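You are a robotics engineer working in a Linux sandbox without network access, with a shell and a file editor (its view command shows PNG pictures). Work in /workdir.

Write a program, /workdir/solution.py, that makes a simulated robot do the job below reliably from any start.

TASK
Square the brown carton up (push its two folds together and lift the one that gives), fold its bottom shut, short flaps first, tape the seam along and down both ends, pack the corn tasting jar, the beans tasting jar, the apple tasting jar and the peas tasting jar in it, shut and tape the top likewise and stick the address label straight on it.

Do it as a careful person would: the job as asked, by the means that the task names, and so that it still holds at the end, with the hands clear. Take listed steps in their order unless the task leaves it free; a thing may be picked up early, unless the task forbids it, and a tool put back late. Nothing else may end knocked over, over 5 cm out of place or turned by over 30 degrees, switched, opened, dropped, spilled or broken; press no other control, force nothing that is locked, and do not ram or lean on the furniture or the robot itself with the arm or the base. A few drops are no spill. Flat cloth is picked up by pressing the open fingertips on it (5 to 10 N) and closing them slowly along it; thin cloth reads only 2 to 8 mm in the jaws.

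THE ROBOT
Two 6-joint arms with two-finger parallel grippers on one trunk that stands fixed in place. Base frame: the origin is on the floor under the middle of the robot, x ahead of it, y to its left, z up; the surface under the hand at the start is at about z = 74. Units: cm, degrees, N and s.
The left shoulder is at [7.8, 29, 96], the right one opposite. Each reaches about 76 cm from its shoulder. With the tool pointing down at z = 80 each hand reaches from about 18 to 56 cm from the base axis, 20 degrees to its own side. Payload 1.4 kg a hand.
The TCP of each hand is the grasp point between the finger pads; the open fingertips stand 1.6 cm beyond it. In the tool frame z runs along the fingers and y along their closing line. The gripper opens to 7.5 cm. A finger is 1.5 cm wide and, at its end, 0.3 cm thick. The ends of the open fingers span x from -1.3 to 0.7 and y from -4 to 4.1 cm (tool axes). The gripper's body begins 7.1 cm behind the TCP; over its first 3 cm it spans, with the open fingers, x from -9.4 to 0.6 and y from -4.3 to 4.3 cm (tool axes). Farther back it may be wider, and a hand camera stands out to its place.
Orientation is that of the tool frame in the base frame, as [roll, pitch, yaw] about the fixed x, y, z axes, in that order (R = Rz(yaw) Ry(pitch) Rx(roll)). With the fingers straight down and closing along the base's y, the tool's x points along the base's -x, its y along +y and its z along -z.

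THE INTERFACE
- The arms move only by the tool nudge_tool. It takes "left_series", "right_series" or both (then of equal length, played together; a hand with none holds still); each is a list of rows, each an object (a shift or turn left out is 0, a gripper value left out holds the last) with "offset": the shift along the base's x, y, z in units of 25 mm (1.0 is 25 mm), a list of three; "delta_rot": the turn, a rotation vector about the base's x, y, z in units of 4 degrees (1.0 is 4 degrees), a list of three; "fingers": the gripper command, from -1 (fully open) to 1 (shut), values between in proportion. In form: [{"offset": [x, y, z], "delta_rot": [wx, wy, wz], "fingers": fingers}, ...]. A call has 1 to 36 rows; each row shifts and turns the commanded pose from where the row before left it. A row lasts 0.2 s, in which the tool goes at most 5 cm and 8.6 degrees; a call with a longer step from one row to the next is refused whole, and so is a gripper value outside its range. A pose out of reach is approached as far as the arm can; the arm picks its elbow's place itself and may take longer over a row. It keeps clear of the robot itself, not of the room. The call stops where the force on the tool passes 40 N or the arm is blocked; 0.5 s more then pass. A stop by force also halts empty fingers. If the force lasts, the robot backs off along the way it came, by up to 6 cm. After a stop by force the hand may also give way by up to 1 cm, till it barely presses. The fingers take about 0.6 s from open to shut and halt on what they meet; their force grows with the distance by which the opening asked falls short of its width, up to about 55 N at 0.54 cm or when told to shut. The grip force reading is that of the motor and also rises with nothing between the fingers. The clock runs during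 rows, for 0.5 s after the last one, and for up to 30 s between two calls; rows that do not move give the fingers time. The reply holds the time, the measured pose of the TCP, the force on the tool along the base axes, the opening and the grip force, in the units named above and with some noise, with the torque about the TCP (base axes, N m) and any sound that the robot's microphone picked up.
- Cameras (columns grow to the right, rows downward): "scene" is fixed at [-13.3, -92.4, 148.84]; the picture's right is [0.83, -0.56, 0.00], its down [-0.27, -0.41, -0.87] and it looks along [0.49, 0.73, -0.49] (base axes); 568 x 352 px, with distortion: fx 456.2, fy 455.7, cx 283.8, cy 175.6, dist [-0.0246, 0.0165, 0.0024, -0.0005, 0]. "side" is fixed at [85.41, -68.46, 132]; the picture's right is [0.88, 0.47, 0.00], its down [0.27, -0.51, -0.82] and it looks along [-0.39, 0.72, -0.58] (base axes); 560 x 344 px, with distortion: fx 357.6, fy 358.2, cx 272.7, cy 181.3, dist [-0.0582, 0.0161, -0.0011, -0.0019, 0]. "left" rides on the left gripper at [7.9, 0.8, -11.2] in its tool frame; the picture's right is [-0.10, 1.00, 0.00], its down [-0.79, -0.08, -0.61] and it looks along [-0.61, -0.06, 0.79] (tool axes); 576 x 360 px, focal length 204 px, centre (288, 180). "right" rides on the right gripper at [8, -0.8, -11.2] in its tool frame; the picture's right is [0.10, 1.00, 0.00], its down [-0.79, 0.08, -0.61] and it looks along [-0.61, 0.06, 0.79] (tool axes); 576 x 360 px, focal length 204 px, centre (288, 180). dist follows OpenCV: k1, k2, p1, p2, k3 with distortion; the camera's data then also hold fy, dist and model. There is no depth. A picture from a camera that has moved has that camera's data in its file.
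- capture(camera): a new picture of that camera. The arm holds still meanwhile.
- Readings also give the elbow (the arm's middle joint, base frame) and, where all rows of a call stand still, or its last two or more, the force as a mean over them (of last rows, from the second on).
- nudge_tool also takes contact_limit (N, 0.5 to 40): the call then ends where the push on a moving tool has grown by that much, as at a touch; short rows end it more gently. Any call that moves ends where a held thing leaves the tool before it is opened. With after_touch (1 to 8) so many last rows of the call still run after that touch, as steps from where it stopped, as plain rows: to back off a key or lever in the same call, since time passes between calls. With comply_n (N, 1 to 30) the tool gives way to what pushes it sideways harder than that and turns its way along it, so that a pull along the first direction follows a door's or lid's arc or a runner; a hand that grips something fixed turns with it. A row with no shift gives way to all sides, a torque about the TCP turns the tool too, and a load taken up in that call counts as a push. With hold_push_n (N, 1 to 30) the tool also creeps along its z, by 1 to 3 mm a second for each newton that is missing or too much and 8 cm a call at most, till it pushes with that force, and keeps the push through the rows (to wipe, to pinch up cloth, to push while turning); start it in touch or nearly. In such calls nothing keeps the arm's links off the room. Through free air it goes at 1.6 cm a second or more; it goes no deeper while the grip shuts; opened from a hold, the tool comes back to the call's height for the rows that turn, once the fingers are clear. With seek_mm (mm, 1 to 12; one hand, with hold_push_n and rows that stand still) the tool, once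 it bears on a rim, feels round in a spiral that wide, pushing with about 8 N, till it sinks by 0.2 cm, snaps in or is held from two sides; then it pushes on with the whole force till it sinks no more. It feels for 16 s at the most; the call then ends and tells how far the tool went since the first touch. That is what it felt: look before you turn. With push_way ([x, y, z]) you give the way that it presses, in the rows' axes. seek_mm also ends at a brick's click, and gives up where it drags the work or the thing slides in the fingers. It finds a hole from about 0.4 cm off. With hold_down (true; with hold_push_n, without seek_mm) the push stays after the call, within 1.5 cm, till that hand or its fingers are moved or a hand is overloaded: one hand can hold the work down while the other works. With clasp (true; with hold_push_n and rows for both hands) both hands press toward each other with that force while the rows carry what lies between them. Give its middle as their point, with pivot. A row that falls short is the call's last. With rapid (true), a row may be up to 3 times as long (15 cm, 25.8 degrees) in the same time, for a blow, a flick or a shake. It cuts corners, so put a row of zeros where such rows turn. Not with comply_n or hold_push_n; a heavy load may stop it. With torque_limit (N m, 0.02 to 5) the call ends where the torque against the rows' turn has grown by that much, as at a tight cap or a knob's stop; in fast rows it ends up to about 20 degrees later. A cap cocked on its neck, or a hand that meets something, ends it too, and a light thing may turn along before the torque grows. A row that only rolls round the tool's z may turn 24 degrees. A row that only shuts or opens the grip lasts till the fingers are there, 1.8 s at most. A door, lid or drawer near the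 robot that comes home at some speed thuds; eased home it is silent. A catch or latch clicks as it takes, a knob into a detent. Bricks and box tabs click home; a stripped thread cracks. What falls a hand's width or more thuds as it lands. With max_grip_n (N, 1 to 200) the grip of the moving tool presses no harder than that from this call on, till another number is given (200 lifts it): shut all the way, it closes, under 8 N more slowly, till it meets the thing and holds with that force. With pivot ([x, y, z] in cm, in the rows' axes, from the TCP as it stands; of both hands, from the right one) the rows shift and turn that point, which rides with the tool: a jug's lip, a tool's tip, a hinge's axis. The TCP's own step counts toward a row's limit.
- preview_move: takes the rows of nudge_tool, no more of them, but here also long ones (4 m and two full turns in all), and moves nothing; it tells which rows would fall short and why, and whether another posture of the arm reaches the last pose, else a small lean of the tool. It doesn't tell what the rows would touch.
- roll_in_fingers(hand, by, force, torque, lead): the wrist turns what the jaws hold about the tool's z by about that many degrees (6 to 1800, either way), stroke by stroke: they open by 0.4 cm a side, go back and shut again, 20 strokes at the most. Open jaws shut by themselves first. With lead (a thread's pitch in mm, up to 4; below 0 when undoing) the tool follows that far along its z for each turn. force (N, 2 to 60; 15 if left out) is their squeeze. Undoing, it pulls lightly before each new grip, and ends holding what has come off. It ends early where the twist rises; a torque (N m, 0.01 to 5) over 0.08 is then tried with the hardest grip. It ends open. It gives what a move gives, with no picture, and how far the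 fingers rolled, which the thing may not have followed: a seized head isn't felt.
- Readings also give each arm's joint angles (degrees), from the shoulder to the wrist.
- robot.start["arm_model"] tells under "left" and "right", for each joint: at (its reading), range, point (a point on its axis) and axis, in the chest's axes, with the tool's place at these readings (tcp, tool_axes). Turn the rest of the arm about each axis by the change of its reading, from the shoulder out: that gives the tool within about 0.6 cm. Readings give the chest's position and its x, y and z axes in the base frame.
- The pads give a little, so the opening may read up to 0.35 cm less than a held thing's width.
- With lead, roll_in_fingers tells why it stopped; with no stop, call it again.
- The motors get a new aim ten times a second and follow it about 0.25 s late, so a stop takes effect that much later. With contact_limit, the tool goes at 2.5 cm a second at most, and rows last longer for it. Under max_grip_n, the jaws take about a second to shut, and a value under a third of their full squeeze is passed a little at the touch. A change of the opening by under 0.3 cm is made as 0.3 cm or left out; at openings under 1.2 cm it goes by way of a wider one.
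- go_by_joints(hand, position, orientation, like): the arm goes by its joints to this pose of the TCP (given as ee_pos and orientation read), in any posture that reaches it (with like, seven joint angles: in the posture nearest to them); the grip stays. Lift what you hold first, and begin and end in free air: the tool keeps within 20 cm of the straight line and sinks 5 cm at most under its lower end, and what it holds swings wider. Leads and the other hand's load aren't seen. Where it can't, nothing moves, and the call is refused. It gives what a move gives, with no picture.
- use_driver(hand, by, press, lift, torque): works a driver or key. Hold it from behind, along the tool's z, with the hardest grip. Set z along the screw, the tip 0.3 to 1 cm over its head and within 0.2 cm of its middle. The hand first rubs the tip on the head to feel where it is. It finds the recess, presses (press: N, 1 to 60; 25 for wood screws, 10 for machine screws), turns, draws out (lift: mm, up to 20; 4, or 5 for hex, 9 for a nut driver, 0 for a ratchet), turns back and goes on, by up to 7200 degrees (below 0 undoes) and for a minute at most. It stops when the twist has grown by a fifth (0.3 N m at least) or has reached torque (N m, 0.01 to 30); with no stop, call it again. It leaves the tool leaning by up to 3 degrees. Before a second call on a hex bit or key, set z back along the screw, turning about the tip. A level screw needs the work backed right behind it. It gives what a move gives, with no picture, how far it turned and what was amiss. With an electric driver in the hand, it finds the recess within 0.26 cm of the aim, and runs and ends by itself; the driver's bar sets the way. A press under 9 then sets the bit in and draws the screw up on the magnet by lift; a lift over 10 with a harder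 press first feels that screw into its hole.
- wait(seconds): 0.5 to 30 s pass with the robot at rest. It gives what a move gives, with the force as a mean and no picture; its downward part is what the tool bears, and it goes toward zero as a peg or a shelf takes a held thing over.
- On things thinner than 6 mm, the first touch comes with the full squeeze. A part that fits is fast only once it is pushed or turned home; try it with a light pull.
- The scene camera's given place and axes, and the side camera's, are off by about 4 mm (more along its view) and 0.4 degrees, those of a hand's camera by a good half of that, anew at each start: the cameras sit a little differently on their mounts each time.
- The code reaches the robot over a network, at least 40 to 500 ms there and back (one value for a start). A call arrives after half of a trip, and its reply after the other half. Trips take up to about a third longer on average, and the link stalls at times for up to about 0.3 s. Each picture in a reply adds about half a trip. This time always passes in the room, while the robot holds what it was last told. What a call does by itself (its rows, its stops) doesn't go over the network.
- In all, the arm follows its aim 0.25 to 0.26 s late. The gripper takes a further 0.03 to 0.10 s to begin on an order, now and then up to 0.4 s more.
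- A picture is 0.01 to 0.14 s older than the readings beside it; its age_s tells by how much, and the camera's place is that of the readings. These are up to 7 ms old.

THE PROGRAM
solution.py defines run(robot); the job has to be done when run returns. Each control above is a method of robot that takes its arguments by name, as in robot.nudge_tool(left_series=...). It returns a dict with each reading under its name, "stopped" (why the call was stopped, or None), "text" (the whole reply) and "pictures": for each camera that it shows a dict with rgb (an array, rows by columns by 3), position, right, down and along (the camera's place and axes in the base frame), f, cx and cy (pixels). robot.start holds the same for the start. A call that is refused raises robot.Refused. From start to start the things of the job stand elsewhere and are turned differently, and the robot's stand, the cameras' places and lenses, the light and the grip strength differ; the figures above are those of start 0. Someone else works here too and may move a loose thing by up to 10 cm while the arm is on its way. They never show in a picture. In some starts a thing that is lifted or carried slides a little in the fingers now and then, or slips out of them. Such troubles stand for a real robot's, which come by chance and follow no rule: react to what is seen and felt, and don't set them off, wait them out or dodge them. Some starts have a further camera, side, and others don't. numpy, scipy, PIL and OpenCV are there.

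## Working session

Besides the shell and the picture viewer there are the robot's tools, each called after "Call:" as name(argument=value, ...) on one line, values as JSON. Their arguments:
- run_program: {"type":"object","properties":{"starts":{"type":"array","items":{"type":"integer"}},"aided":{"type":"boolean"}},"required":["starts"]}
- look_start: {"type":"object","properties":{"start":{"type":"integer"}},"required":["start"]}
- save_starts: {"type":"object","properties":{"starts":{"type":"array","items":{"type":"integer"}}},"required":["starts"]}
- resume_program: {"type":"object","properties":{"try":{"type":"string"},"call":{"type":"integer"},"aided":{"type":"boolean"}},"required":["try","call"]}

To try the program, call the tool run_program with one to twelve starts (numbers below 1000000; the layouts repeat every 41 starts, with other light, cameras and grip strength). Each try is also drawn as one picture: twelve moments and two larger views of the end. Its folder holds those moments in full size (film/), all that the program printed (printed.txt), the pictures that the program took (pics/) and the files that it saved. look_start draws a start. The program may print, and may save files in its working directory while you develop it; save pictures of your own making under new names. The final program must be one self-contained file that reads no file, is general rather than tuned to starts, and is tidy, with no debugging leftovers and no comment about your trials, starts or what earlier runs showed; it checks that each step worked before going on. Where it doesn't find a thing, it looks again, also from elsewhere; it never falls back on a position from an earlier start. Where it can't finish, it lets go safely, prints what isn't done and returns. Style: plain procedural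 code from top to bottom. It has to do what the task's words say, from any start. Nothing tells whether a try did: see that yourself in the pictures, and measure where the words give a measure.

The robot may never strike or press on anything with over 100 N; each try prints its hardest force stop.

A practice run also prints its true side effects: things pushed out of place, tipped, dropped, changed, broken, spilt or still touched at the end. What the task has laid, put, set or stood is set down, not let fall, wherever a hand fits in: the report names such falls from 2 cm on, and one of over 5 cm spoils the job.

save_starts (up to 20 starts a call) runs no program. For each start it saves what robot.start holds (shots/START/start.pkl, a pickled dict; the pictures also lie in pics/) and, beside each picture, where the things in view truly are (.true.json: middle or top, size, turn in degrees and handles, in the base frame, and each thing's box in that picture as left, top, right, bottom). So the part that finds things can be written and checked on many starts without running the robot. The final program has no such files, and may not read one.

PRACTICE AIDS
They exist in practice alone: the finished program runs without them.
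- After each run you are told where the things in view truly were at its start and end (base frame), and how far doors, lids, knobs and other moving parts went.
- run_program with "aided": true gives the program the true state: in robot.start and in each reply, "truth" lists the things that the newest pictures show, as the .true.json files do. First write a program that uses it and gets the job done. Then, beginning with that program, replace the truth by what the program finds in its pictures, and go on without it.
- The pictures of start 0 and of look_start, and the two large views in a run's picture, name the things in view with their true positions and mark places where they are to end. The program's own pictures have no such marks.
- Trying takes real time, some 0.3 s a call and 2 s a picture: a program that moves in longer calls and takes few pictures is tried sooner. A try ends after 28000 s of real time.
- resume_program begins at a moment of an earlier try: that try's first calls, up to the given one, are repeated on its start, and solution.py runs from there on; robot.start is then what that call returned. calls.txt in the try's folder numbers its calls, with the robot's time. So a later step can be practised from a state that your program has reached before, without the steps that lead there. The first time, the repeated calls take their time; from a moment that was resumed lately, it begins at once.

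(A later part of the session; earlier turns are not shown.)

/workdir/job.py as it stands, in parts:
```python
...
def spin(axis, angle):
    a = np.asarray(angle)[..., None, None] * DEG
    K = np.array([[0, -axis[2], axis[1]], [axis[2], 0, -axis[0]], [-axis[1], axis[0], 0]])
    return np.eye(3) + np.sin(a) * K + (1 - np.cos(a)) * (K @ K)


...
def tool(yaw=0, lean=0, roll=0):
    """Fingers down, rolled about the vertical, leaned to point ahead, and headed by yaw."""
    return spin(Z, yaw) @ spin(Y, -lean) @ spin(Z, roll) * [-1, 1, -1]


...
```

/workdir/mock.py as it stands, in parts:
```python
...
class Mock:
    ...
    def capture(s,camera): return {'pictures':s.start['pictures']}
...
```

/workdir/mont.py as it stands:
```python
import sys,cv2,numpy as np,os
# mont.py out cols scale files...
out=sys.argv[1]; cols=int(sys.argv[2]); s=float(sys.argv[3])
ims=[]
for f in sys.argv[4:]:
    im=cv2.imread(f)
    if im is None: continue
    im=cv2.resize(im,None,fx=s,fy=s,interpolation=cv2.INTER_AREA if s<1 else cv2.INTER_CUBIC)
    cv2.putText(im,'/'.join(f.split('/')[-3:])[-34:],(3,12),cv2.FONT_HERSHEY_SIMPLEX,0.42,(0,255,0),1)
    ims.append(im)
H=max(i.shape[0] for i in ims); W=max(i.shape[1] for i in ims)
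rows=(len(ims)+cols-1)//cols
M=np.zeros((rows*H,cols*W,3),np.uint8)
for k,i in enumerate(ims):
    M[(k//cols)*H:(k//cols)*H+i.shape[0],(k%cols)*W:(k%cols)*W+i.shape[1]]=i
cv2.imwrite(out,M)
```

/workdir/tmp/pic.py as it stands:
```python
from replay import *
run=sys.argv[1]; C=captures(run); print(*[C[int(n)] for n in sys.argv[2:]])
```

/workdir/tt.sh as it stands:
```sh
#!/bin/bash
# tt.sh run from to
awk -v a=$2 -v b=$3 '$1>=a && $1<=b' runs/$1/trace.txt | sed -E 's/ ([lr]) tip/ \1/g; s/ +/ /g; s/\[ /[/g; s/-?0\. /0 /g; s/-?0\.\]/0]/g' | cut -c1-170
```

Call:
resume_program(try="160_start246", call=631, aided=true)

```text
start 246: the program ran to its end; ended at 1049 s after 4 calls; force stops 0; side effects: gift back top is still touched; gift front top is still touched; gift gun is still touched; picture: runs/162_start246/film.png
truly, at the start (base frame, cm): corn tasting jar middle [47.7, 7.6, 77.9], turned 75.0 degrees; brown carton inside top [49.9, -12.7, 81.1], turned -87.0 degrees; beans tasting jar middle [50.0, 16.2, 77.9], turned 75.0 degrees; apple tasting jar middle [39.4, 9.8, 77.9], turned 75.0 degrees; peas tasting jar middle [41.7, 18.5, 77.9], turned 75.0 degrees; address label middle [60.7, 15.8, 81.5], turned -85.0 degrees; brown carton left bottom flap middle [46.2, -10.1, 74.8], turned to 0.0 degrees (shut 90.0, open 0.0); tasting jar board middle [44.7, 13.0, 74.4], turned 75.0 degrees; brown carton front bottom flap middle [45.9, -12.8, 74.2], turned to 0.0 degrees (shut 90.0, open 0.0); brown carton left wall middle [53.8, -9.7, 74.8], turned to 2.0 degrees (shut 90.0, open 0.0); brown carton back bottom flap middle [46.5, -26.3, 75.0], turned to 0.0 degrees (shut 90.0, open 0.0); brown carton right bottom flap middle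 [47.0, -29.1, 74.4], turned to -0.0 degrees (shut 90.0, open 0.0); brown carton back wall middle [54.5, -26.0, 75.0], turned to 178.0 degrees (shut 90.0, open 0.0); brown carton left top flap middle [61.4, -9.4, 74.8], turned to 0.0 degrees (shut 90.0, open 0.0); label feeder middle [64.0, 16.2, 77.7], turned -85.0 degrees; brown carton front top flap middle [61.9, -12.1, 74.2], turned to 0.0 degrees (shut 90.0, open 0.0)
truly, at the end (base frame, cm): brown carton middle [47.2, -16.1, 78.7], turned -168.0 degrees; address label middle [60.7, 15.8, 81.5], turned -85.0 degrees; brown carton right top flap middle [39.6, -10.6, 82.9], turned to 90.0 degrees (shut 90.0, open 0.0); brown carton back top flap middle [45.0, -5.9, 83.3], turned to 90.3 degrees (shut 90.0, open 0.0); brown carton front top flap middle [46.5, -12.7, 83.3], turned to 90.3 degrees (shut 90.0, open 0.0); red tape gun middle [56.4, -3.9, 92.9], turned 55.0 degrees; brown carton right wall middle [36.3, -11.3, 78.7], turned to 89.8 degrees (shut 90.0, open 0.0); brown carton back wall middle [44.3, -2.5, 78.7], turned to 90.2 degrees (shut 90.0, open 0.0); brown carton left top flap middle [51.8, -8.0, 82.9], turned to 90.0 degrees (shut 90.0, open 0.0); tasting jar board middle [44.7, 13.0, 74.4], turned 75.0 degrees; label feeder middle [64.0, 16.2, 77.7], turned -85.0 degrees; carton leaflet middle [83.6, -9.1, 87.3], turned -86.0 degrees; black hose plug middle [64.4, 29.9, 75.6], turned -37.0 degrees
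truly, parts that move: brown carton left bottom flap turns from 90 (shut) to 0 (open) degrees: 0 at the start, 0 to 108.2 on the way, 89.7 at the end; brown carton front bottom flap turns from 90 (shut) to 0 (open) degrees: 0 at the start, -0.2 to 90.4 on the way, 90 at the end; brown carton left wall turns from 90 (shut) to 0 (open) degrees: 2 at the start, 2 to 135 on the way, 89.8 at the end; brown carton back bottom flap turns from 90 (shut) to 0 (open) degrees: 0 at the start, -8.3 to 90.4 on the way, 90 at the end; brown carton right bottom flap turns from 90 (shut) to 0 (open) degrees: -0 at the start, -0 to 100.3 on the way, 89.7 at the end; brown carton back wall turns from 90 (shut) to 0 (open) degrees: 178 at the start, 45 to 178 on the way, 90.2 at the end; brown carton left top flap turns from 90 (shut) to 0 (open) degrees: 0 at the start, -0.3 to 105.7 on the way, 90 at the end; brown carton front top flap turns from 90 (shut) to 0 (open) degrees: 0 at the start, -13.3 to 90.4 on the way, 90.3 at the end
is': [-0.98, -0.21, 0.0], 'pivot': [44.3, -2.5, 74.2], 'now': 90.0, 'shut_open': [90.0, 0.0]}
left {'name': 'brown carton front bottom flap', 'centre': [46.5, -12.7, 74.2], 'handles': [[48.9, -9.5, 74.2]], 'moves': 'turns', 'axis': [0.98, 0.21, 0.0], 'pivot': [47.2, -16.1, 74.2], 'now': 90.0, 'shut_open': [90.0, 0.0]}
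left {'name': 'brown carton left bottom flap', 'centre': [51.8, -8.0, 74.5], 'handles': [[48.8, -6.4, 74.5]], 'moves': 'turns', 'axis': [-0.21, 0.98, 0.0], 'pivot': [55.2, -7.3, 74.6], 'now': 89.7, 'shut_open': [90.0, 0.0]}
right {'name': 'brown carton', 'centre': [47.2, -16.1, 78.7], 'size': [19.0, 9.1, 0.4], 'yaw': -168.0, 'tilt': 90, 'foot_top_z': [74.2, 83.3]}
right {'name': 'brown carton right top flap', 'centre': [39.6, -10.6, 82.9], 'handles': [[42.2, -10.0, 82.9]], 'moves': 'turns', 'axis': [-0.21, 0.98, 0.0], 'pivot': [36.3, -11.3, 82.9], 'now': 90.0, 'shut_open': [90.0, 0.0]}
right {'name': 'brown carton back top flap', 'centre': [45.0, -5.9, 83.3], 'handles': [[45.5, -8.4, 83.3]], 'moves': 'turns', 'axis': [0.98, 0.21, 0.0], 'pivot': [44.3, -2.5, 83.3], 'now': 90.3, 'shut_open': [90.0, 0.0]}
right {'name': 'brown carton front top flap', 'centre': [46.5, -12.7, 83.3], 'handles': [[45.9, -10.1, 83.3]], 'moves': 'turns', 'axis': [-0.98, -0.21, 0.0], 'pivot': [47.2, -16.1, 83.3], 'now': 90.3, 'shut_open': [90.0, 0.0]}
right {'name': 'red tape gun', 'centre': [56.4, -3.9, 92.9], 'size': [30.7, 12.5, 5.8], 'yaw': 55.0, 'tilt': 105, 'foot_top_z': [76.2, 109.7], 'handles': [[52.6, -7.4, 101.0]]}
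right {'name': 'brown carton right wall', 'centre': [36.3, -11.3, 78.7], 'moves': 'turns', 'axis': [0.0, 0.0, -1.0], 'pivot': [37.8, -17.9, 78.7], 'now': 89.8, 'shut_open': [90.0, 0.0]}
right {'name': 'brown carton back wall', 'centre': [44.3, -2.5, 78.7], 'moves': 'turns', 'axis': [0.0, 0.0, -1.0], 'pivot': [35.0, -4.7, 78.7], 'now': 90.2, 'shut_open': [90.0, 0.0]}
right {'name': 'brown carton left top flap', 'centre': [51.8, -8.0, 82.9], 'handles': [[49.3, -8.5, 82.9]], 'moves': 'turns', 'axis': [0.21, -0.98, 0.0], 'pivot': [55.2, -7.3, 82.9], 'now': 90.0, 'shut_open': [90.0, 0.0]}
right {'name': 'brown carton back bottom flap', 'centre': [45.0, -5.9, 74.2], 'handles': [[42.5, -9.0, 74.2]], 'moves': 'turns', 'axis': [-0.98, -0.21, 0.0], 'pivot': [44.3, -2.5, 74.2], 'now': 90.0, 'shut_open': [90.0, 0.0]}
right {'name': 'carton leaflet', 'centre': [83.6, -9.1, 87.3], 'size': [42.0, 19.3, 26.5], 'yaw': -86.0, 'tilt': 0, 'foot_top_z': [74.0, 100.5]}
```

```bash
cd /workdir; head -c 1600 runs/162_start246/printed.txt; ls runs/162_start246/pics; ./py mont.py tmp/a.png 2 1.3 $(ls runs/162_start246/pics/*.png | tail -4); ./tt.sh 161_start246 601 612 | cut -c1-260
```

```text
clock: 1048.0
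left_ee_pos: [41.32, -10.02, 84.54]
left_orientation: [-174.8, 52.2, 179.1]
left_force: [0.5, 0.1, 21.3]
left_wrist_torque: [-0.15, -0.16, 0.0]
left_grip_width: 5.02
left_grip_force: 0.0
left_joint angles: [56.9, 40.1, 0.0, 93.0, 6.8, 127.0, 39.6]
left_elbow: [16.4, 14.09, 116.21]
right_ee_pos: [53.71, -6.67, 97.78]
right_orientation: [148.4, -58.7, 128.9]
right_force: [7.7, 1.3, -3.2]
right_wrist_torque: [0.17, -0.73, -0.25]
right_grip_width: 2.18
right_grip_force: 54.4
right_joint angles: [7.6, 56.9, 0.0, 50.8, 63.3, 26.6, 82.3]
right_elbow: [29.91, -26.8, 110.42]
right joints allow a turn about the tool's z of: [30.0, -40.0]
chest position: [-0.03, -0.0, 95.99]
chest axes: [[1.0, 0.0, 0.0002], [0.0, 1.0, -0.0001], [-0.0002, 0.0001, 1.0]]
scene {'name': 'brown carton', 'centre': [47.2, -16.1, 78.7], 'size': [19.0, 9.1, 0.4], 'yaw': -168.0, 'tilt': 90, 'foot_top_z': [74.2, 83.3]}
scene {'name': 'brown carton inside', 'top': [45.7, -9.3, 74.8], 'size': [17.8, 12.3], 'yaw': -168.0}
scene {'name': 'brown carton right top flap', 'centre': [39.6, -10.6, 82.9], 'handles': [[42.2, -10.0, 82.9]], 'moves': 'turns', 'axis': [-0.21, 0.98, 0.0], 'pivot': [36.3, -11.3, 82.9], 'now': 90.0, 'shut_open': [90.0, 0.0]}
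scene {'name': 'brown carton back top flap', 'centre': [45.0, -5.9, 83.3], 'handles': [[45.5, -8.4, 83.3]], 'moves': 'turns', 'axis': [0.98, 0.21, 0.0], 'pivot': [44.3, -2.5, 83.3], 'now': 90.3, 'shut_open': [90.0, 0.0]}
scene {'name': 'brown carton front top flap', 'centre': [46.5, -12.7, 83.3], 'handles': [[45.9, -10.1, 83.3]], 'moves': 'turns', 'axis': [-0.98689_scene.json
689_scene.png
690_side.json
690_side.png
691_left.json
691_left.png
692_right.json
692_right.png
602 roll r[53.8 -4.3 96.9] d[0.1 0.3 0.1] F[2 1 -3] T[0 0.2 0 ] w2.2
603 roll r[52.8 -4.4 96.9] d[0.4 0.5 0 ] F[8 0 -2] T[0 -0.6 0 ] w2.2
604 roll r[50.2 -5. 100.7] d[0.1 0.5 -0.1] F[10 0 -4] T[0.2 -0.7 0.1] w2.2
605 roll r[49.9 -5.1 101. ] d[0.1 0.5 -0.1] F[4 2 -5] T[0.2 -0.6 0.1] w2.2
606 roll r[49.8 -5.1 101.4] d[0 0.5 -0.1] F[4 1 -3] T[0.1 -0.5 0.1] w2.2
607 roll r[49.8 -5.1 101.8] d[0 0.6 -0.1] F[2 1 -4] T[0.1 -0.5 0.1] w2.2
608 roll r[49.6 -5. 102.4] d[-0.2 0.6 0.1] F[2 0 -2] T[0 -0.5 0 ] w2.2
609 roll r[47.3 -5.6 103.4] d[-0.2 0.6 0.1] F[0 1 1] T[-0.1 -0.2 0 ] w2.2
610 roll r[44.3 -6.4 103.3] d[0 0.7 -0.1] F[3 0 9] T[0 -0.8 0 ] w2.2
611 stop_steadying l[39.5 -9.8 86.5] d[0 -0.1 -0.3] F[1 -2 0] T[0 0 0] w5.0
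612 travel l[33.5 27. 95.8] d[0 -0.3 -0.2] F[1 -1 1] T[0 0 0] w5.0
```

View /workdir/tmp/a.png

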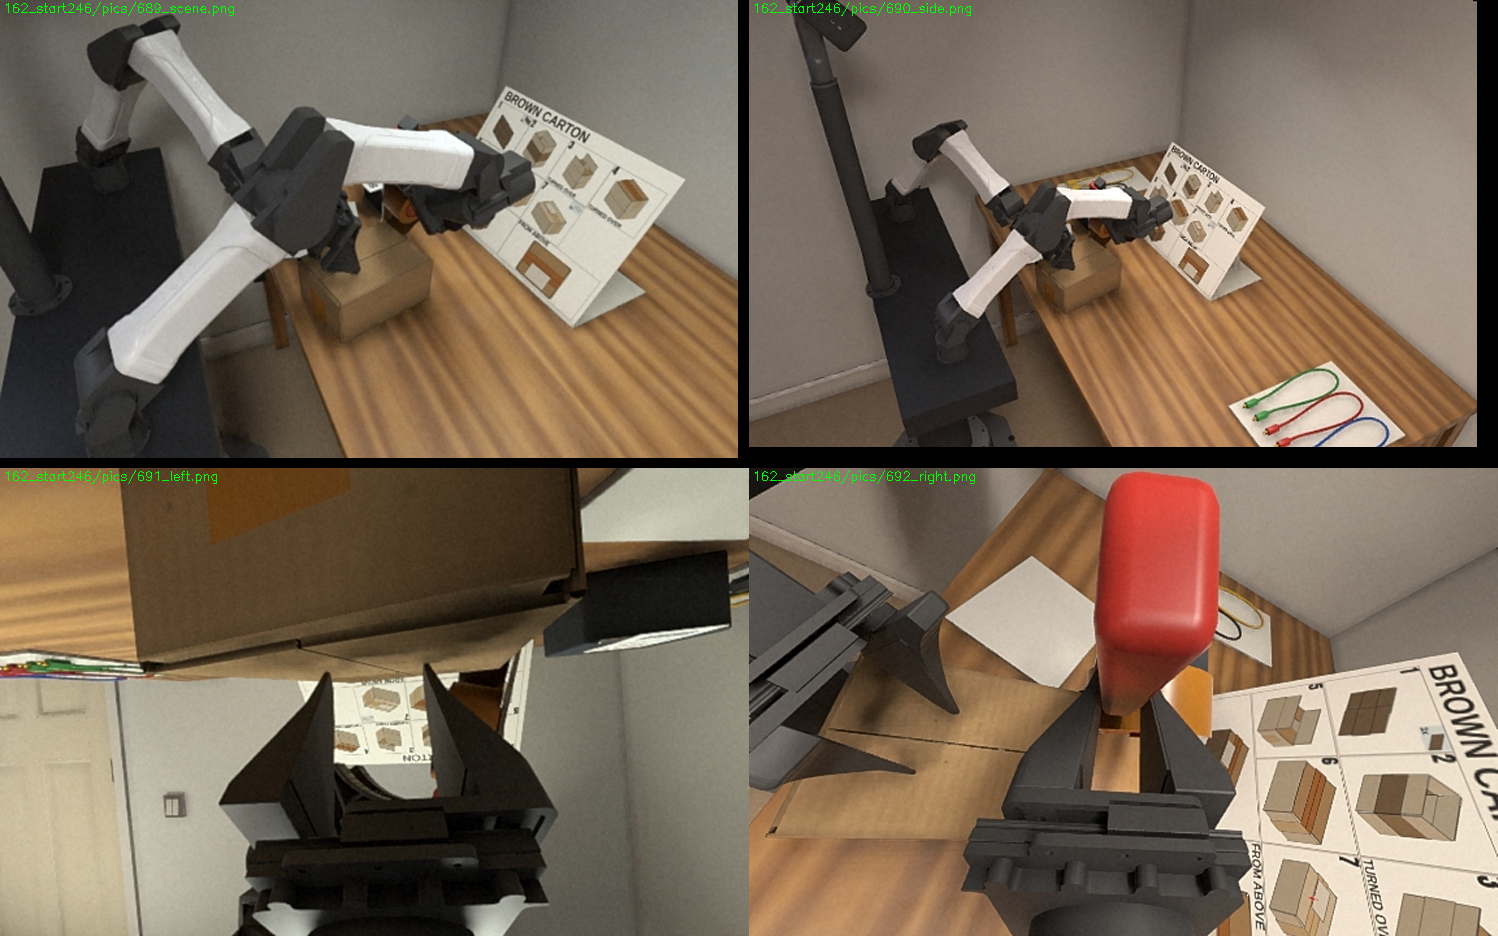

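```bash
cd /workdir; cat > solution.py <<'F'
def run(robot):
    for c in ('scene','side','left','right'):
        r=robot.capture(camera=c)
    for t in r.get('truth',[]):
        if t['name'] in ('brown carton','red tape gun'): print(c,{k:v for k,v in t.items() if k not in('box',)})
    print(robot.start['text'][:900])
F
```

```text
(no output)
```

Call:
resume_program(try="160_start246", call=632, aided=true)

```text
start 246: the program ran to its end; ended at 1053 s after 4 calls; force stops 0; side effects: gift back top is still touched; gift front top is still touched; gift gun is still touched; picture: runs/163_start246/film.png
truly, at the start (base frame, cm): corn tasting jar middle [47.7, 7.6, 77.9], turned 75.0 degrees; brown carton inside top [49.9, -12.7, 81.1], turned -87.0 degrees; beans tasting jar middle [50.0, 16.2, 77.9], turned 75.0 degrees; apple tasting jar middle [39.4, 9.8, 77.9], turned 75.0 degrees; peas tasting jar middle [41.7, 18.5, 77.9], turned 75.0 degrees; address label middle [60.7, 15.8, 81.5], turned -85.0 degrees; brown carton left bottom flap middle [46.2, -10.1, 74.8], turned to 0.0 degrees (shut 90.0, open 0.0); tasting jar board middle [44.7, 13.0, 74.4], turned 75.0 degrees; brown carton front bottom flap middle [45.9, -12.8, 74.2], turned to 0.0 degrees (shut 90.0, open 0.0); brown carton left wall middle [53.8, -9.7, 74.8], turned to 2.0 degrees (shut 90.0, open 0.0); brown carton back bottom flap middle [46.5, -26.3, 75.0], turned to 0.0 degrees (shut 90.0, open 0.0); brown carton right bottom flap middle [47.0, -29.1, 74.4], turned to -0.0 degrees (shut 90.0, open 0.0); brown carton back wall middle [54.5, -26.0, 75.0], turned to 178.0 degrees (shut 90.0, open 0.0); brown carton left top flap middle [61.4, -9.4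, 74.8], turned to 0.0 degrees (shut 90.0, open 0.0); label feeder middle [64.0, 16.2, 77.7], turned -85.0 degrees; brown carton front top flap middle [61.9, -12.1, 74.2], turned to 0.0 degrees (shut 90.0, open 0.0)
truly, at the end (base frame, cm): brown carton middle [47.2, -16.1, 78.7], turned -168.0 degrees; address label middle [60.7, 15.8, 81.5], turned -85.0 degrees; brown carton right top flap middle [39.6, -10.6, 82.9], turned to 90.0 degrees (shut 90.0, open 0.0); brown carton back top flap middle [45.0, -5.9, 83.3], turned to 90.3 degrees (shut 90.0, open 0.0); brown carton front top flap middle [46.5, -12.7, 83.3], turned to 90.3 degrees (shut 90.0, open 0.0); red tape gun middle [54.5, -4.0, 97.3], turned 46.0 degrees; brown carton right wall middle [36.3, -11.3, 78.7], turned to 89.8 degrees (shut 90.0, open 0.0); brown carton back wall middle [44.3, -2.5, 78.7], turned to 90.2 degrees (shut 90.0, open 0.0); brown carton left top flap middle [51.8, -8.0, 82.9], turned to 90.0 degrees (shut 90.0, open 0.0); brown carton back bottom flap middle [45.0, -5.9, 74.2], turned to 90.0 degrees (shut 90.0, open 0.0); tasting jar board middle [44.7, 13.0, 74.4], turned 75.0 degrees; label feeder middle [64.0, 16.2, 77.7], turned -85.0 degrees; carton leaflet middle [83.6, -9.1, 87.3], turned -86.0 degrees
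truly, parts that move: brown carton left bottom flap turns from 90 (shut) to 0 (open) degrees: 0 at the start, 0 to 0 on the way, 0 at the end; brown carton front bottom flap turns from 90 (shut) to 0 (open) degrees: 0 at the start, 0 to 0 on the way, 0 at the end; brown carton left wall turns from 90 (shut) to 0 (open) degrees: 2 at the start, 2 to 2 on the way, 2 at the end; brown carton back bottom flap turns from 90 (shut) to 0 (open) degrees: 0 at the start, 0 to 90 on the way, 90 at the end; brown carton right bottom flap turns from 90 (shut) to 0 (open) degrees: -0 at the start, -0 to -0 on the way, -0 at the end; brown carton back wall turns from 90 (shut) to 0 (open) degrees: 178 at the start, 90.2 to 178 on the way, 90.2 at the end; brown carton left top flap turns from 90 (shut) to 0 (open) degrees: 0 at the start, 0 to 90 on the way, 90 at the end; brown carton front top flap turns from 90 (shut) to 0 (open) degrees: 0 at the start, 0 to 90.3 on the way, 90.3 at the end
right {'name': 'brown carton', 'centre': [47.2, -16.1, 78.7], 'size': [19.0, 9.1, 0.4], 'yaw': -168.0, 'tilt': 90, 'foot_top_z': [74.2, 83.3]}
right {'name': 'red tape gun', 'centre': [54.5, -4.0, 97.3], 'size': [30.7, 12.5, 5.8], 'yaw': 46.0, 'tilt': 105, 'foot_top_z': [80.6, 114.0], 'handles': [[49.8, -7.7, 104.7]]}
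clock: 1051.4
left_ee_pos: [41.32, -10.02, 84.54]
left_orientation: [-174.8, 52.2, 179.1]
left_force: [0.5, 0.1, 21.9]
left_wrist_torque: [-0.14, -0.15, -0.01]
left_grip_width: 5.02
left_grip_force: 0.0
left_joint angles: [56.9, 40.1, 0.0, 93.0, 6.8, 127.0, 39.6]
left_elbow: [16.4, 14.09, 116.21]
right_ee_pos: [51.25, -6.95, 101.64]
right_orientation: [137.8, -55.3, 138.1]
right_force: [8.1, 2.6, -3.6]
right_wrist_torque: [0.28, -0.92, -0.28]
right_grip_width: 2.18
right_grip_force: 54.4
right_joint angles: [7.6, 44.6, 0.0, 65.2, 54.7, 25.9, 82.2]
right_elbow: [26.41, -27.3, 114.82]
right joints allow a turn about the tool's z of: [30.0, -210.0]
chest position: [-0.03, -0.0, 95.99]
chest axes: [[1.0, 0.0, 0.0001], [0.0, 1.0, -0.0001], [-0.0001, 0.0001, 1.0]]
```

Call:
resume_program(try="160_start246", call=635, aided=true)

```text
start 246: the program ran to its end; ended at 1062 s after 4 calls; force stops 0; side effects: gift back top is still touched; gift front top is still touched; gift gun is still touched; picture: runs/164_start246/film.png
truly, at the start (base frame, cm): corn tasting jar middle [47.7, 7.6, 77.9], turned 75.0 degrees; brown carton inside top [49.9, -12.7, 81.1], turned -87.0 degrees; beans tasting jar middle [50.0, 16.2, 77.9], turned 75.0 degrees; apple tasting jar middle [39.4, 9.8, 77.9], turned 75.0 degrees; peas tasting jar middle [41.7, 18.5, 77.9], turned 75.0 degrees; address label middle [60.7, 15.8, 81.5], turned -85.0 degrees; brown carton left bottom flap middle [46.2, -10.1, 74.8], turned to 0.0 degrees (shut 90.0, open 0.0); tasting jar board middle [44.7, 13.0, 74.4], turned 75.0 degrees; brown carton front bottom flap middle [45.9, -12.8, 74.2], turned to 0.0 degrees (shut 90.0, open 0.0); brown carton left wall middle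 [53.8, -9.7, 74.8], turned to 2.0 degrees (shut 90.0, open 0.0); brown carton back bottom flap middle [46.5, -26.3, 75.0], turned to 0.0 degrees (shut 90.0, open 0.0); brown carton right bottom flap middle [47.0, -29.1, 74.4], turned to -0.0 degrees (shut 90.0, open 0.0); brown carton back wall middle [54.5, -26.0, 75.0], turned to 178.0 degrees (shut 90.0, open 0.0); brown carton left top flap middle [61.4, -9.4, 74.8], turned to 0.0 degrees (shut 90.0, open 0.0); label feeder middle [64.0, 16.2, 77.7], turned -85.0 degrees; brown carton front top flap middle [61.9, -12.1, 74.2], turned to 0.0 degrees (shut 90.0, open 0.0)
truly, at the end (base frame, cm): brown carton middle [47.2, -16.1, 78.7], turned -168.0 degrees; address label middle [60.7, 15.8, 81.5], turned -85.0 degrees; brown carton right top flap middle [39.6, -10.6, 82.9], turned to 90.0 degrees (shut 90.0, open 0.0); brown carton back top flap middle [45.0, -5.9, 83.3], turned to 90.3 degrees (shut 90.0, open 0.0); brown carton front top flap middle [46.5, -12.7, 83.3], turned to 90.3 degrees (shut 90.0, open 0.0); red tape gun middle [54.6, -4.1, 97.2], turned 47.0 degrees; brown carton right wall middle [36.2, -11.3, 78.7], turned to 89.8 degrees (shut 90.0, open 0.0); brown carton back wall middle [44.3, -2.5, 78.7], turned to 90.2 degrees (shut 90.0, open 0.0); brown carton left top flap middle [51.8, -8.0, 82.9], turned to 90.0 degrees (shut 90.0, open 0.0); tasting jar board middle [44.7, 13.0, 74.4], turned 75.0 degrees; label feeder middle [64.0, 16.2, 77.7], turned -85.0 degrees; carton leaflet middle [83.6, -9.1, 87.3], turned -86.0 degrees
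truly, parts that move: brown carton left bottom flap turns from 90 (shut) to 0 (open) degrees: 0 at the start, 0 to 0 on the way, 0 at the end; brown carton front bottom flap turns from 90 (shut) to 0 (open) degrees: 0 at the start, 0 to 0 on the way, 0 at the end; brown carton left wall turns from 90 (shut) to 0 (open) degrees: 2 at the start, 2 to 2 on the way, 2 at the end; brown carton back bottom flap turns from 90 (shut) to 0 (open) degrees: 0 at the start, 0 to 90 on the way, 90 at the end; brown carton right bottom flap turns from 90 (shut) to 0 (open) degrees: -0 at the start, -0 to -0 on the way, -0 at the end; brown carton back wall turns from 90 (shut) to 0 (open) degrees: 178 at the start, 90.2 to 178 on the way, 90.2 at the end; brown carton left top flap turns from 90 (shut) to 0 (open) degrees: 0 at the start, 0 to 90 on the way, 90 at the end; brown carton front top flap turns from 90 (shut) to 0 (open) degrees: 0 at the start, 0 to 90.3 on the way, 90.3 at the end
right {'name': 'brown carton', 'centre': [47.2, -16.1, 78.7], 'size': [19.0, 9.1, 0.4], 'yaw': -168.0, 'tilt': 90, 'foot_top_z': [74.2, 83.3]}
right {'name': 'red tape gun', 'centre': [54.6, -4.1, 97.2], 'size': [30.7, 12.5, 5.8], 'yaw': 47.0, 'tilt': 105, 'foot_top_z': [80.5, 114.0], 'handles': [[49.9, -7.7, 104.7]]}
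clock: 1060.9
left_ee_pos: [41.32, -10.02, 84.54]
left_orientation: [-174.8, 52.2, 179.1]
left_force: [0.5, 0.1, 21.8]
left_wrist_torque: [-0.14, -0.15, -0.01]
left_grip_width: 5.02
left_grip_force: 0.0
left_joint angles: [56.9, 40.1, 0.0, 93.0, 6.8, 127.0, 39.6]
left_elbow: [16.4, 14.09, 116.21]
right_ee_pos: [51.32, -6.96, 101.62]
right_orientation: [138.9, -55.9, 137.0]
right_force: [8.7, 3.1, -4.1]
right_wrist_torque: [0.34, -1.12, -0.31]
right_grip_width: 2.18
right_grip_force: 54.4
right_joint angles: [7.6, 45.2, 0.0, 64.2, 55.9, 25.9, 82.3]
right_elbow: [26.51, -27.3, 114.62]
right joints allow a turn about the tool's z of: [30.0, -210.0]
chest position: [-0.03, -0.0, 95.99]
chest axes: [[1.0, 0.0, 0.0001], [0.0, 1.0, -0.0002], [-0.0001, 0.0002, 1.0]]
```

```bash
cd /workdir; grep -n -A6 "def heard" job.py; ./py mont.py tmp/a.png 4 0.7 $(ls runs/163_start246/pics/*.png | tail -4) $(ls runs/164_start246/pics/*.png | tail -4)
```

```text
482:def heard(sound):
483-    return sum(line.count(sound) for line in LINK['now']['text'].split('\n') if line.startswith('heard'))
484-
485-
486-# ---------------------------------------------------------------- pictures
487-
488-CUBE = np.array(list(product((-1, 1), repeat=3)))
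```

View /workdir/tmp/a.png

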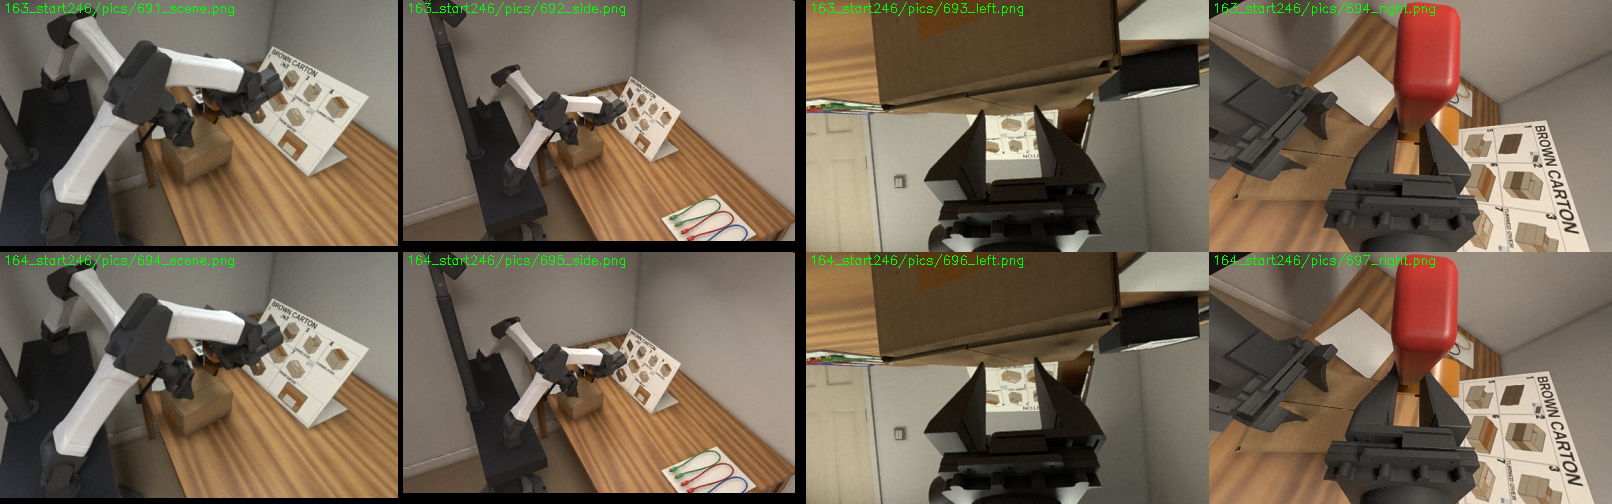

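```bash
cd /workdir; cat > tmp/u1.py <<'F'
from replay import *
def f(ori,p,c,h):
    R=Rotation.from_euler('xyz',ori,degrees=True).as_matrix(); A=R@tool(0,30).T
    r=np.array(c)+A@[14.2,-5.05,0]; C=spin(Z,12)
    print('roller',r.round(1),'rel',((r-[45.75,-9.3,83.5])@C).round(2),'handle in gun',((np.array(h)-c)@A).round(2),'tcp in gun',((np.array(p)-c)@A).round(2)); print((C.T@A).round(2))
f([137.8,-55.3,138.1],[51.25,-6.95,101.64],[54.5,-4.0,97.3],[49.8,-7.7,104.7])
f([148.4,-58.7,128.9],[53.71,-6.67,97.78],[56.4,-3.9,92.9],[52.6,-7.4,101.0])
F
./py tmp/u1.py; grep -c heard runs/163_start246/printed.txt; cat runs/163_start246/calls.txt | tail -5; grep -n -A25 "def log_checks" dev.py | cut -c1-240; grep -n "inhand\|NOTE" dev.py | cut -c1-260
```

```text
roller [55.1 -3.2 82.3] rel [10.43  4.06 -1.24] handle in gun [-9.   -2.1   2.25] tcp in gun [-5.56 -1.82  1.98]
[[ 0.38  0.92  0.01]
 [ 0.05 -0.01 -1.  ]
 [-0.92  0.38 -0.05]]
roller [55.3 -3.5 77.9] rel [10.55  3.73 -5.62] handle in gun [-9.11 -2.03  2.28] tcp in gun [-5.65 -1.73  1.94]
[[ 0.27  0.96 -0.  ]
 [ 0.04 -0.01 -1.  ]
 [-0.96  0.27 -0.04]]
0
632 1051.4 s nudge_tool
633 1051.6 s capture
634 1051.9 s capture
635 1052.2 s capture
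636 1052.5 s capture
120:def log_checks():
121-    t0=job.tape_shown
122-    def ts(*a):
123-        r=t0(*a); print('shown',r.round(2)); return r
124-    job.tape_shown=ts
125-    h0=job.see_gun
126-    def sih():
127-        r=h0(); print('inhand',LINK['robot'].n,'%.2f'%SCORE[0],HELD['right']['slid'].round(1)[[0,2,4]],r); return r
128-    job.see_gun=sih
129-def steps():
130-    return ([('found',job.look_round),('squared',job.square_up),('stood',lambda:job.stand_up('on legs')),('short',job.fold_short_flaps),('folded',job.fold_long_flaps),
131-      ('taped',job.tape_seam),('tipped',job.tip_over),('turned',lambda:job.stand_up('upright'))]+[(j,lambda k=k:job.pack_jar(k)) for j,k in zip(JARS,SLOTS)]
132-      +[('short2',job.fold_short_flaps),('folded2',job.fold_long_flaps),('taped2',job.tape_seam)]+([('labelled',job.stick_label)] if hasattr(job,'stick_label') else []))
133-
134-def log_label():
135-    s0=job.see_label
136-    def sl(v,m,y,*a):
137-        r=s0(v,m,y,*a); t=TRUE['address label']; print('label n%d'%LINK['robot'].n,'exp',m.round(1),round(y,1),'seen',r[0].round(1),'%.2f'%r[1],'true',t['centre'],t['yaw']+90,t['foot_top_z'],t['call']); return r
138-    job.see_label=sl
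139-def fine_wall():
140-    r0=job.roll
141-    def roll(*a,**k):
142-        if len(a)==2 and len(a[1])==5 and a[1][3]>0 and abs(a[1][1]-a[0][1])>3:
143-            r0(a[0])
144-            for s in np.linspace(a[0],a[1],8)[1:]:
145-                r=r0(tuple(s)); print('fine',r.round(1),[l for l in LINK['now']['text'].split('\n') if 'heard' in l])
18:                print('  NOTE',s.n,l.replace(' hand out of reach, approached as far as the arm can','').replace('a rip','r')[:200])
127:        r=h0(); print('inhand',LINK['robot'].n,'%.2f'%SCORE[0],HELD['right']['slid'].round(1)[[0,2,4]],r); return r
```

```bash
cd /workdir; ./py mont.py tmp/a.png 2 1.2 $(./py tmp/pic.py 161_start246 595 597) runs/160_start246/pics/660_right.png runs/160_start246/pics/662_right.png
```

```text
(no output)
```

View /workdir/tmp/a.png

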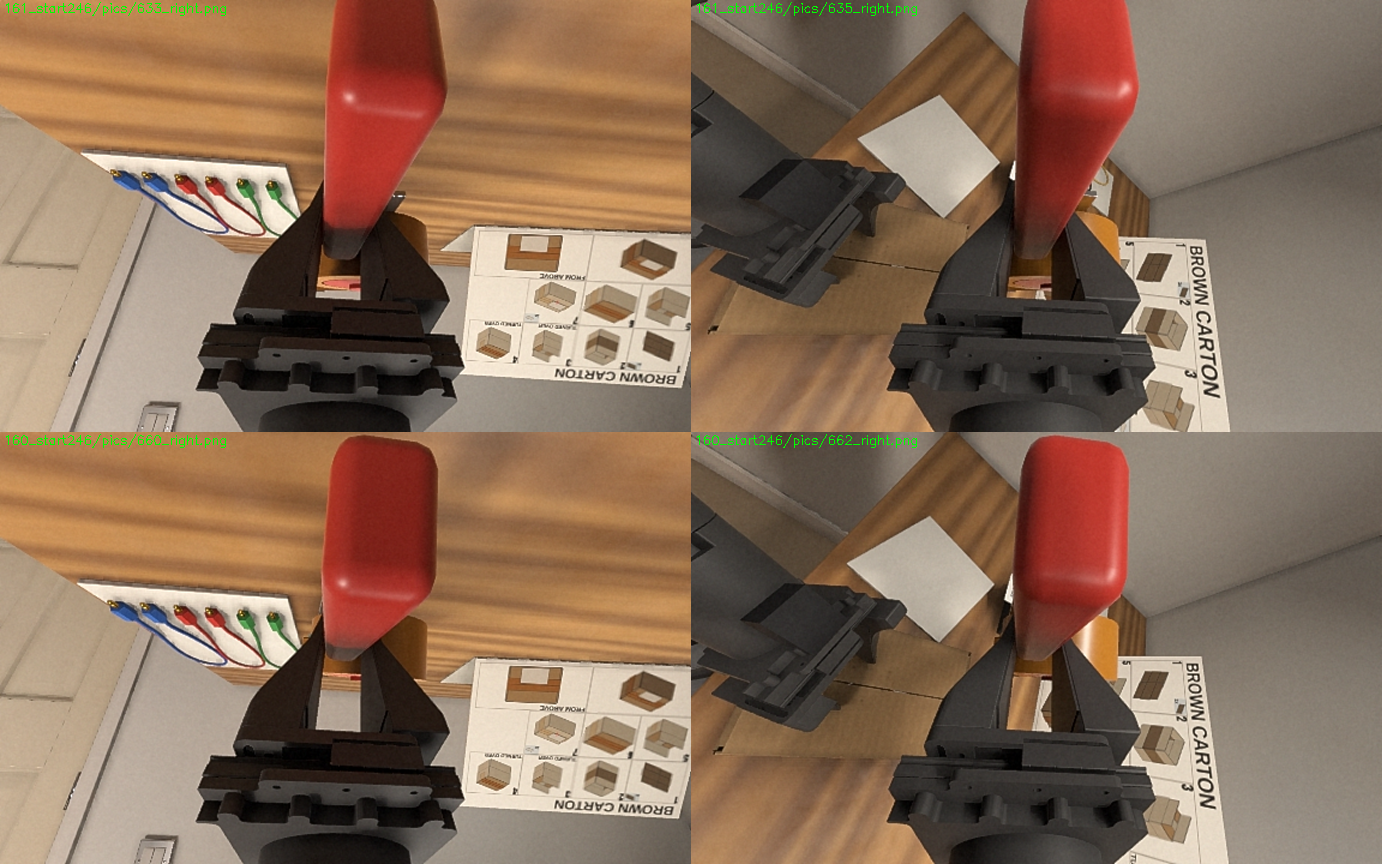

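```bash
cd /workdir; cat src/p3*.py; grep -h inhand runs/1[3-5]*_start*/log.txt | awk '{print $3}' | sort -n | uniq -c | tr '\n' ';'; echo; grep inhand runs/*_start*/log.txt | awk '$3<0.42 || /False/' | tail -40 | cut -c6-120
```

```text
# ---------------------------------------------------------------- shapes and their edges in the pictures

def pieces(corners, counts):
    """A line through the corners, cut into so many pieces a side."""
    corners = np.asarray(corners, float)
    sides = zip(corners, corners[1:], np.broadcast_to(counts, len(corners) - 1))
    points = np.concatenate([np.linspace(a, b, n, endpoint=False) for a, b, n in sides] + [corners[-1:]])
    return np.stack([points[:-1], points[1:]], 1)


def joined(shapes):
    """A shape is a pair: pieces of its edges, and the rectangles (corner, side, side) that may hide them."""
    return tuple(np.concatenate(part) for part in zip(*shapes))


def placed(shape, origin, axes):
    return shape[0] @ axes.T + origin, shape[1] @ axes.T + np.outer(X, origin)


def ring(middle, radius, count=12):
    return pieces([middle + radius * heading(a) for a in np.linspace(0, 360, count + 1)], 1), np.zeros((0, 3, 3))


def block(middle, half):
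    middle, sides = np.asarray(middle, float), np.diag(half)
    square = np.array([(1, 1, 0), (-1, 1, 0), (-1, -1, 0), (1, -1, 0), (1, 1, 0)])
    counts = [max(2, int(0.8 * half[k % 2])) for k in range(4)]
    edges = [pieces(middle + (square + s * Z) * half, counts) for s in ((1, -1) if half[2] > 0.1 else (1,))]
    if half[2] > 1.5:
        edges += [pieces(middle + np.array([c - Z, c + Z]) * half, 3) for c in square[:4]]
    faces = [[middle + s * sides[k] - sides[k - 1] - sides[k - 2], 2 * sides[k - 1], 2 * sides[k - 2]]
             for k in range(3) for s in (1, -1)]
    return np.concatenate(edges), np.array(faces)


def unblocked(eye, points, faces):
    corner, a, b = faces.swapaxes(0, 1)
    normal, ray = unit(np.cross(a, b)), points - eye
    t = dot(corner - eye, normal) / (ray @ normal.T + 1e-9)
    hit = eye + t[..., None] * ray[:, None] - corner
    inside = np.maximum(np.abs(dot(hit, a) / dot(a, a) - 0.5), np.abs(dot(hit, b) / dot(b, b) - 0.5)) < 0.5
    return ~((t > 0) & (t < 1) & inside & (np.abs(dot(points[:, None] - corner, normal)) > 0.1)).any(1)


def profiles(view, shape, span):
    """For the edge pieces in sight: their numbers, their normals, and the picture's edge strength along these."""
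    edges, faces = shape
    middles = edges.mean(1)
    pixels, ahead = project(view, middles), depth(view, middles)
    run = np.diff(project(view, edges), axis=1)[:, 0]
    inside = (pixels > 0).all(1) & (pixels < view['clear'].shape[::-1]).all(1)
    seen = np.flatnonzero(inside & (ahead > 3) & (norm(run) > 2) & unblocked(view['at'], middles, faces))
    along, length = unit(run[seen]), np.minimum(norm(run[seen]), 14)[:, None]
    normal = along[:, ::-1] * [-1, 1]
    if not len(seen):
        return seen, normal, np.zeros((0, 2 * span + 1))
    line = pixels[seen, None] + np.arange(-span - 4, span + 5)[:, None] * normal[:, None]
    strip = line[:, :, None] + np.linspace(-0.45, 0.45, 7)[:, None] * (length * along)[:, None, None]
    tone = sample(view['tone'], strip).mean(2)
    free = ~maximum_filter1d(sample(view['clear'], line) < ahead[seen, None], 9, axis=1)[:, 4:-4]
    step = norm(tone[:, 2:] - tone[:, :-2])
    step = np.maximum(step[:, 3:-3] - 0.8 * np.minimum(step[:, :-6], step[:, 6:]) - 0.012, 0) * free
    peak = maximum_filter1d(step, 5, axis=1)
    strength = step ** 2 / (peak + 1e-6) / (peak + 0.06) * np.sqrt(length / 14)
    keep = free.mean(1) > 0.3
    return seen[keep], normal[keep], strength[keep]


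def best_shift(strength, slopes, start, scale):
    """The change of the parameters, in their spreads, that lays the most pieces on edges, and the share that do."""
    rows = np.arange(len(strength), dtype=np.float32)
    blurred = {w: gaussian_filter1d(maximum_filter1d(strength, w), 0.35 * w + 0.2).astype(np.float32)
               for w in (1, 3, 5, 9)}

    def worth(width, shifts):
        columns = (shifts @ slopes.T + strength.shape[1] // 2).astype(np.float32)
        hits = cv2.remap(blurred[width], columns, np.tile(rows, (len(shifts), 1)), cv2.INTER_LINEAR)
        return hits.sum(1) - 0.5 * dot(start + shifts, start + shifts)

    found = []
    for widest in (9, 5, 3):
        mean, spread = np.zeros(len(start)), np.eye(len(start)) * scale ** 2
        for turn in range(16):
            shifts = RNG.multivariate_normal(mean, spread, 1500 if turn < 3 else 400)
            pixels = np.sqrt(dot(slopes @ spread, slopes).mean())
            width = 1 if pixels < 1.5 or turn > 12 else min(widest, 3 if pixels < 4 else 5 if pixels < 9 else 9)
            best = shifts[np.argsort(-worth(width, shifts))[:40]]
            mean, spread = best.mean(0), 0.75 * np.cov(best.T) + 0.2 * spread
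        found.append(mean)
    shift = found[np.argmax(worth(1, np.array(found)))]
    return shift, worth(3, shift[None])[0] / (len(strength) + 4)


def fit(views, model, guess, spread, scales=(1, 0.4, 0.12)):
    """The parameters near the guess that lay the model's edges on those in the pictures, and how well (0 to 1)."""
    x, steps = np.array(guess, float), np.diag(spread)[np.nonzero(spread)]
    gone = np.zeros(len(steps))
    for scale in scales:
        shape = model(x)
        middles = shape[0].mean(1)
        varied = np.array([model(x + 0.05 * step)[0].mean(1) for step in steps])
        strength, slopes = [], []
        for view in views:
            seen, normal, profile = profiles(view, shape, int(10 + 50 * scale))
            strength.append(profile)
            slopes.append(dot(project(view, varied[:, seen]) - project(view, middles[seen]), normal).T / 0.05)
        if sum(map(len, strength)) < 8:
            return x, 0
        shift, score = best_shift(np.concatenate(strength), np.concatenate(slopes), gone, scale)
        x, gone = x + shift @ steps, gone + shift
    return x, score


# ---------------------------------------------------------------- calibration

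ARM_SPREAD = [0.5, 0.5, 0.5, 2.5, 2, 2] + [0.25] * 3 + [0.2] * 3 + [0.6, 0.4, 0.4] + [0.4, 0.6]
FAULT_SPREAD = np.array(2 * ARM_SPREAD + [0.4] * 12)


def match_features(views):
    """Spots seen in two pictures: the pictures' numbers and the rays to the spot in each camera's axes."""
    sift = cv2.SIFT_create(900, contrastThreshold=0.015)
    rays, marks, pairs, paired = [], [], [], []
    for view in views:
        mask = cv2.erode((view['clear'] > 900).astype(np.uint8), np.ones((9, 9)))
        spots, mark = sift.detectAndCompute(cv2.cvtColor(view['rgb'], cv2.COLOR_RGB2GRAY), mask)
        need(len(spots) > 2, 'the %s camera shows nothing' % view['camera'])
        flat = (np.array([[s.pt] for s in spots]) - 0.25 - view['centre']) / view['focus']
        rays.append(unit(np.c_[cv2.undistortPoints(flat, np.eye(3), view['dist'])[:, 0], np.ones(len(spots))]))
        marks.append(np.sqrt(mark / mark.sum(1, keepdims=True)))
    for a, b in combinations(range(len(views)), 2):
        unlike = 1 - marks[a] @ marks[b].T
        partner, two = unlike.argmin(1), np.partition(unlike, 1, axis=1)
        sure = (two[:, 0] < 0.55 * two[:, 1]) & (unlike.argmin(0)[partner] == np.arange(len(partner)))
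        pairs += [(a, b)] * sure.sum()
        paired.append(np.stack([rays[a][sure], rays[b][partner[sure]]], 1))
    return np.array(pairs), np.concatenate(paired)


def sight_lines(views, matches):
    pairs, rays = matches
    at, axes = np.array([v['at'] for v in views]), np.array([v['axes'] for v in views])
    return at[pairs.T], np.einsum('knij,nkj->kni', axes[pairs.T], rays)


def mismatch(views, matches):
    """By how many degrees the two sight lines to each spot miss each other."""
    at, (a, b) = sight_lines(views, matches)
    base = at[1] - at[0]
    slack = np.hypot(norm(np.cross(a, np.cross(b, base))), norm(np.cross(b, np.cross(base, a))))
    return dot(base, np.cross(a, b)) / (slack + 1e-9) / DEG


def adjust(views, misfit, tolerances, x=(), spread=()):
    """Sets the faults of arms and cameras, and the parameters x, so that the misfit (degrees) is least."""
    def errors(values):
        FAULT.update(zip(FAULT, np.split(values[:46], [17, 34, 40])))
        aim_views(views)
        return misfit(values[46:])

    values = np.concatenate([*FAULT.values(), x])
    prior, spread = np.r_[np.zeros(46), x], np.r_[FAULT_SPREAD, spread]
    for turn, tolerance in enumerate(tolerances):
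        error = errors(values)
        if turn % 4 == 0:
            slopes = np.array([errors(values + 0.01 * step) - error for step in np.eye(len(values))]) / 0.01
        weighted = slopes / (2 * tolerance * (1 + (error / tolerance / 1.5) ** 2)) ** 2
        values = values - np.linalg.solve(weighted @ slopes.T + np.diag(spread ** -2.0),
                                          weighted @ error + (values - prior) / spread ** 2)
    errors(values)
    return values[46:]
      2 0.28;      1 0.33;      1 0.37;      3 0.38;      4 0.39;      6 0.40;      8 0.41;     12 0.42;     17 0.43;     22 0.44;     15 0.45;     36 0.46;     30 0.47;     20 0.48;     25 0.49;     25 0.50;     18 0.51;     17 0.52;     20 0.53;     18 0.54;      6 0.55;      4 0.56;      2 0.57;      1 0.59;
120_start62/log.txt:inhand gun 0.41 [ 0.2 -0.  -0.7] [-0.  1. -0.]
124_start62/log.txt:inhand gun 0.41 [ 0.1  0.1 -0.5] [ 0. -0. -0.]
125_start103/log.txt:inhand gun 0.39 [ 0.2 -0.  -0.1] [0. 1. 0.]
125_start103/log.txt:inhand gun 0.39 [ 0.2  0.  -0.1] [-0.  0. -0.]
125_start118/log.txt:inhand gun 0.40 [-0.2 -0.1  0.3] [0. 2. 1.]
127_start87/log.txt:inhand gun 0.25 [ 0.1 -0.   0.3] [-0.  2.  0.]
127_start87/log.txt:inhand gun 0.29 [ 0.4 -0.   1.3] [-0. 12.  0.]
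127_start87/log.txt:inhand gun 0.36 [-0.1 -0.  -0.1] [-0.  1.  0.]
128_start87/log.txt:inhand 279 0.38 [-0.3  0.4  6.3] True
128_start87/log.txt:inhand 299 0.37 [-0.3  0.7  5. ] True
128_start87/log.txt:inhand 328 0.41 [-0.4  0.5  1. ] True
129_start83/log.txt:inhand 274 0.41 [-0.4 -0.   0.6] True
135_start119/log.txt:inhand 572 0.40 [-0.1 -0.5  2.3] True
135_start119/log.txt:inhand 644 0.39 [-0.4 -0.3  1.6] True
135_start127/log.txt:inhand 276 0.41 [-0.3 -0.1  0.6] True
135_start127/log.txt:inhand 662 0.39 [-0.1 -0.2  1.3] True
135_start161/log.txt:inhand 509 0.37 [-0.5  0.5  1.6] True
140_start118/log.txt:inhand 615 0.38 [-0.7 -0.   1.2] True
140_start165/log.txt:inhand 591 0.41 [-0.4 -0.1  1.2] True
140_start169/log.txt:inhand 616 0.39 [-0.3  0.5 -0.4] True
140_start169/log.txt:inhand 618 0.41 [-0.7  0.7  0.4] True
140_start173/log.txt:inhand 617 0.41 [-0.1 -0.3  0.9] True
140_start177/log.txt:inhand 630 0.38 [-1.   0.2  2.9] True
140_start177/log.txt:inhand 706 0.28 [ 1.  4. 15.] False
140_start177/log.txt:inhand 709 0.28 [ 1.2  3.8 13.5] False
140_start177/log.txt:inhand 711 0.33 [ 1.5  3.5 10.9] False
143_start169/log.txt:inhand 624 0.40 [-0.3  0.4  0. ] True
143_start169/log.txt:inhand 626 0.40 [-0.7  0.7  0.5] True
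145_start225/log.txt:inhand 698 0.41 [-0.6 -0.1  1.7] True
145_start229/log.txt:inhand 219 0.38 [-0.4  0.5  0.4] True
146_start229/log.txt:inhand 580 0.40 [-0.6  0.1  0. ] True
148_start236/log.txt:inhand 236 0.39 [-0.5  0.1  1.2] True
148_start236/log.txt:inhand 238 0.40 [-0.5  0.1  0.4] True
148_start236/log.txt:inhand 276 0.41 [-0.5  0.2  0.9] True
148_start236/log.txt:inhand 616 0.40 [-0.5  0.3  0.2] True
148_start236/log.txt:inhand 651 0.41 [-0.5  0.3  1.1] True
148_start236/log.txt:inhand 653 0.41 [-0.6  0.4  1.1] True
155_start232/log.txt:inhand 333 0.43 [ 0.  -0.2  7.7] False
155_start232/log.txt:inhand 335 0.54 [ 0.1 -0.1  8. ] False
```

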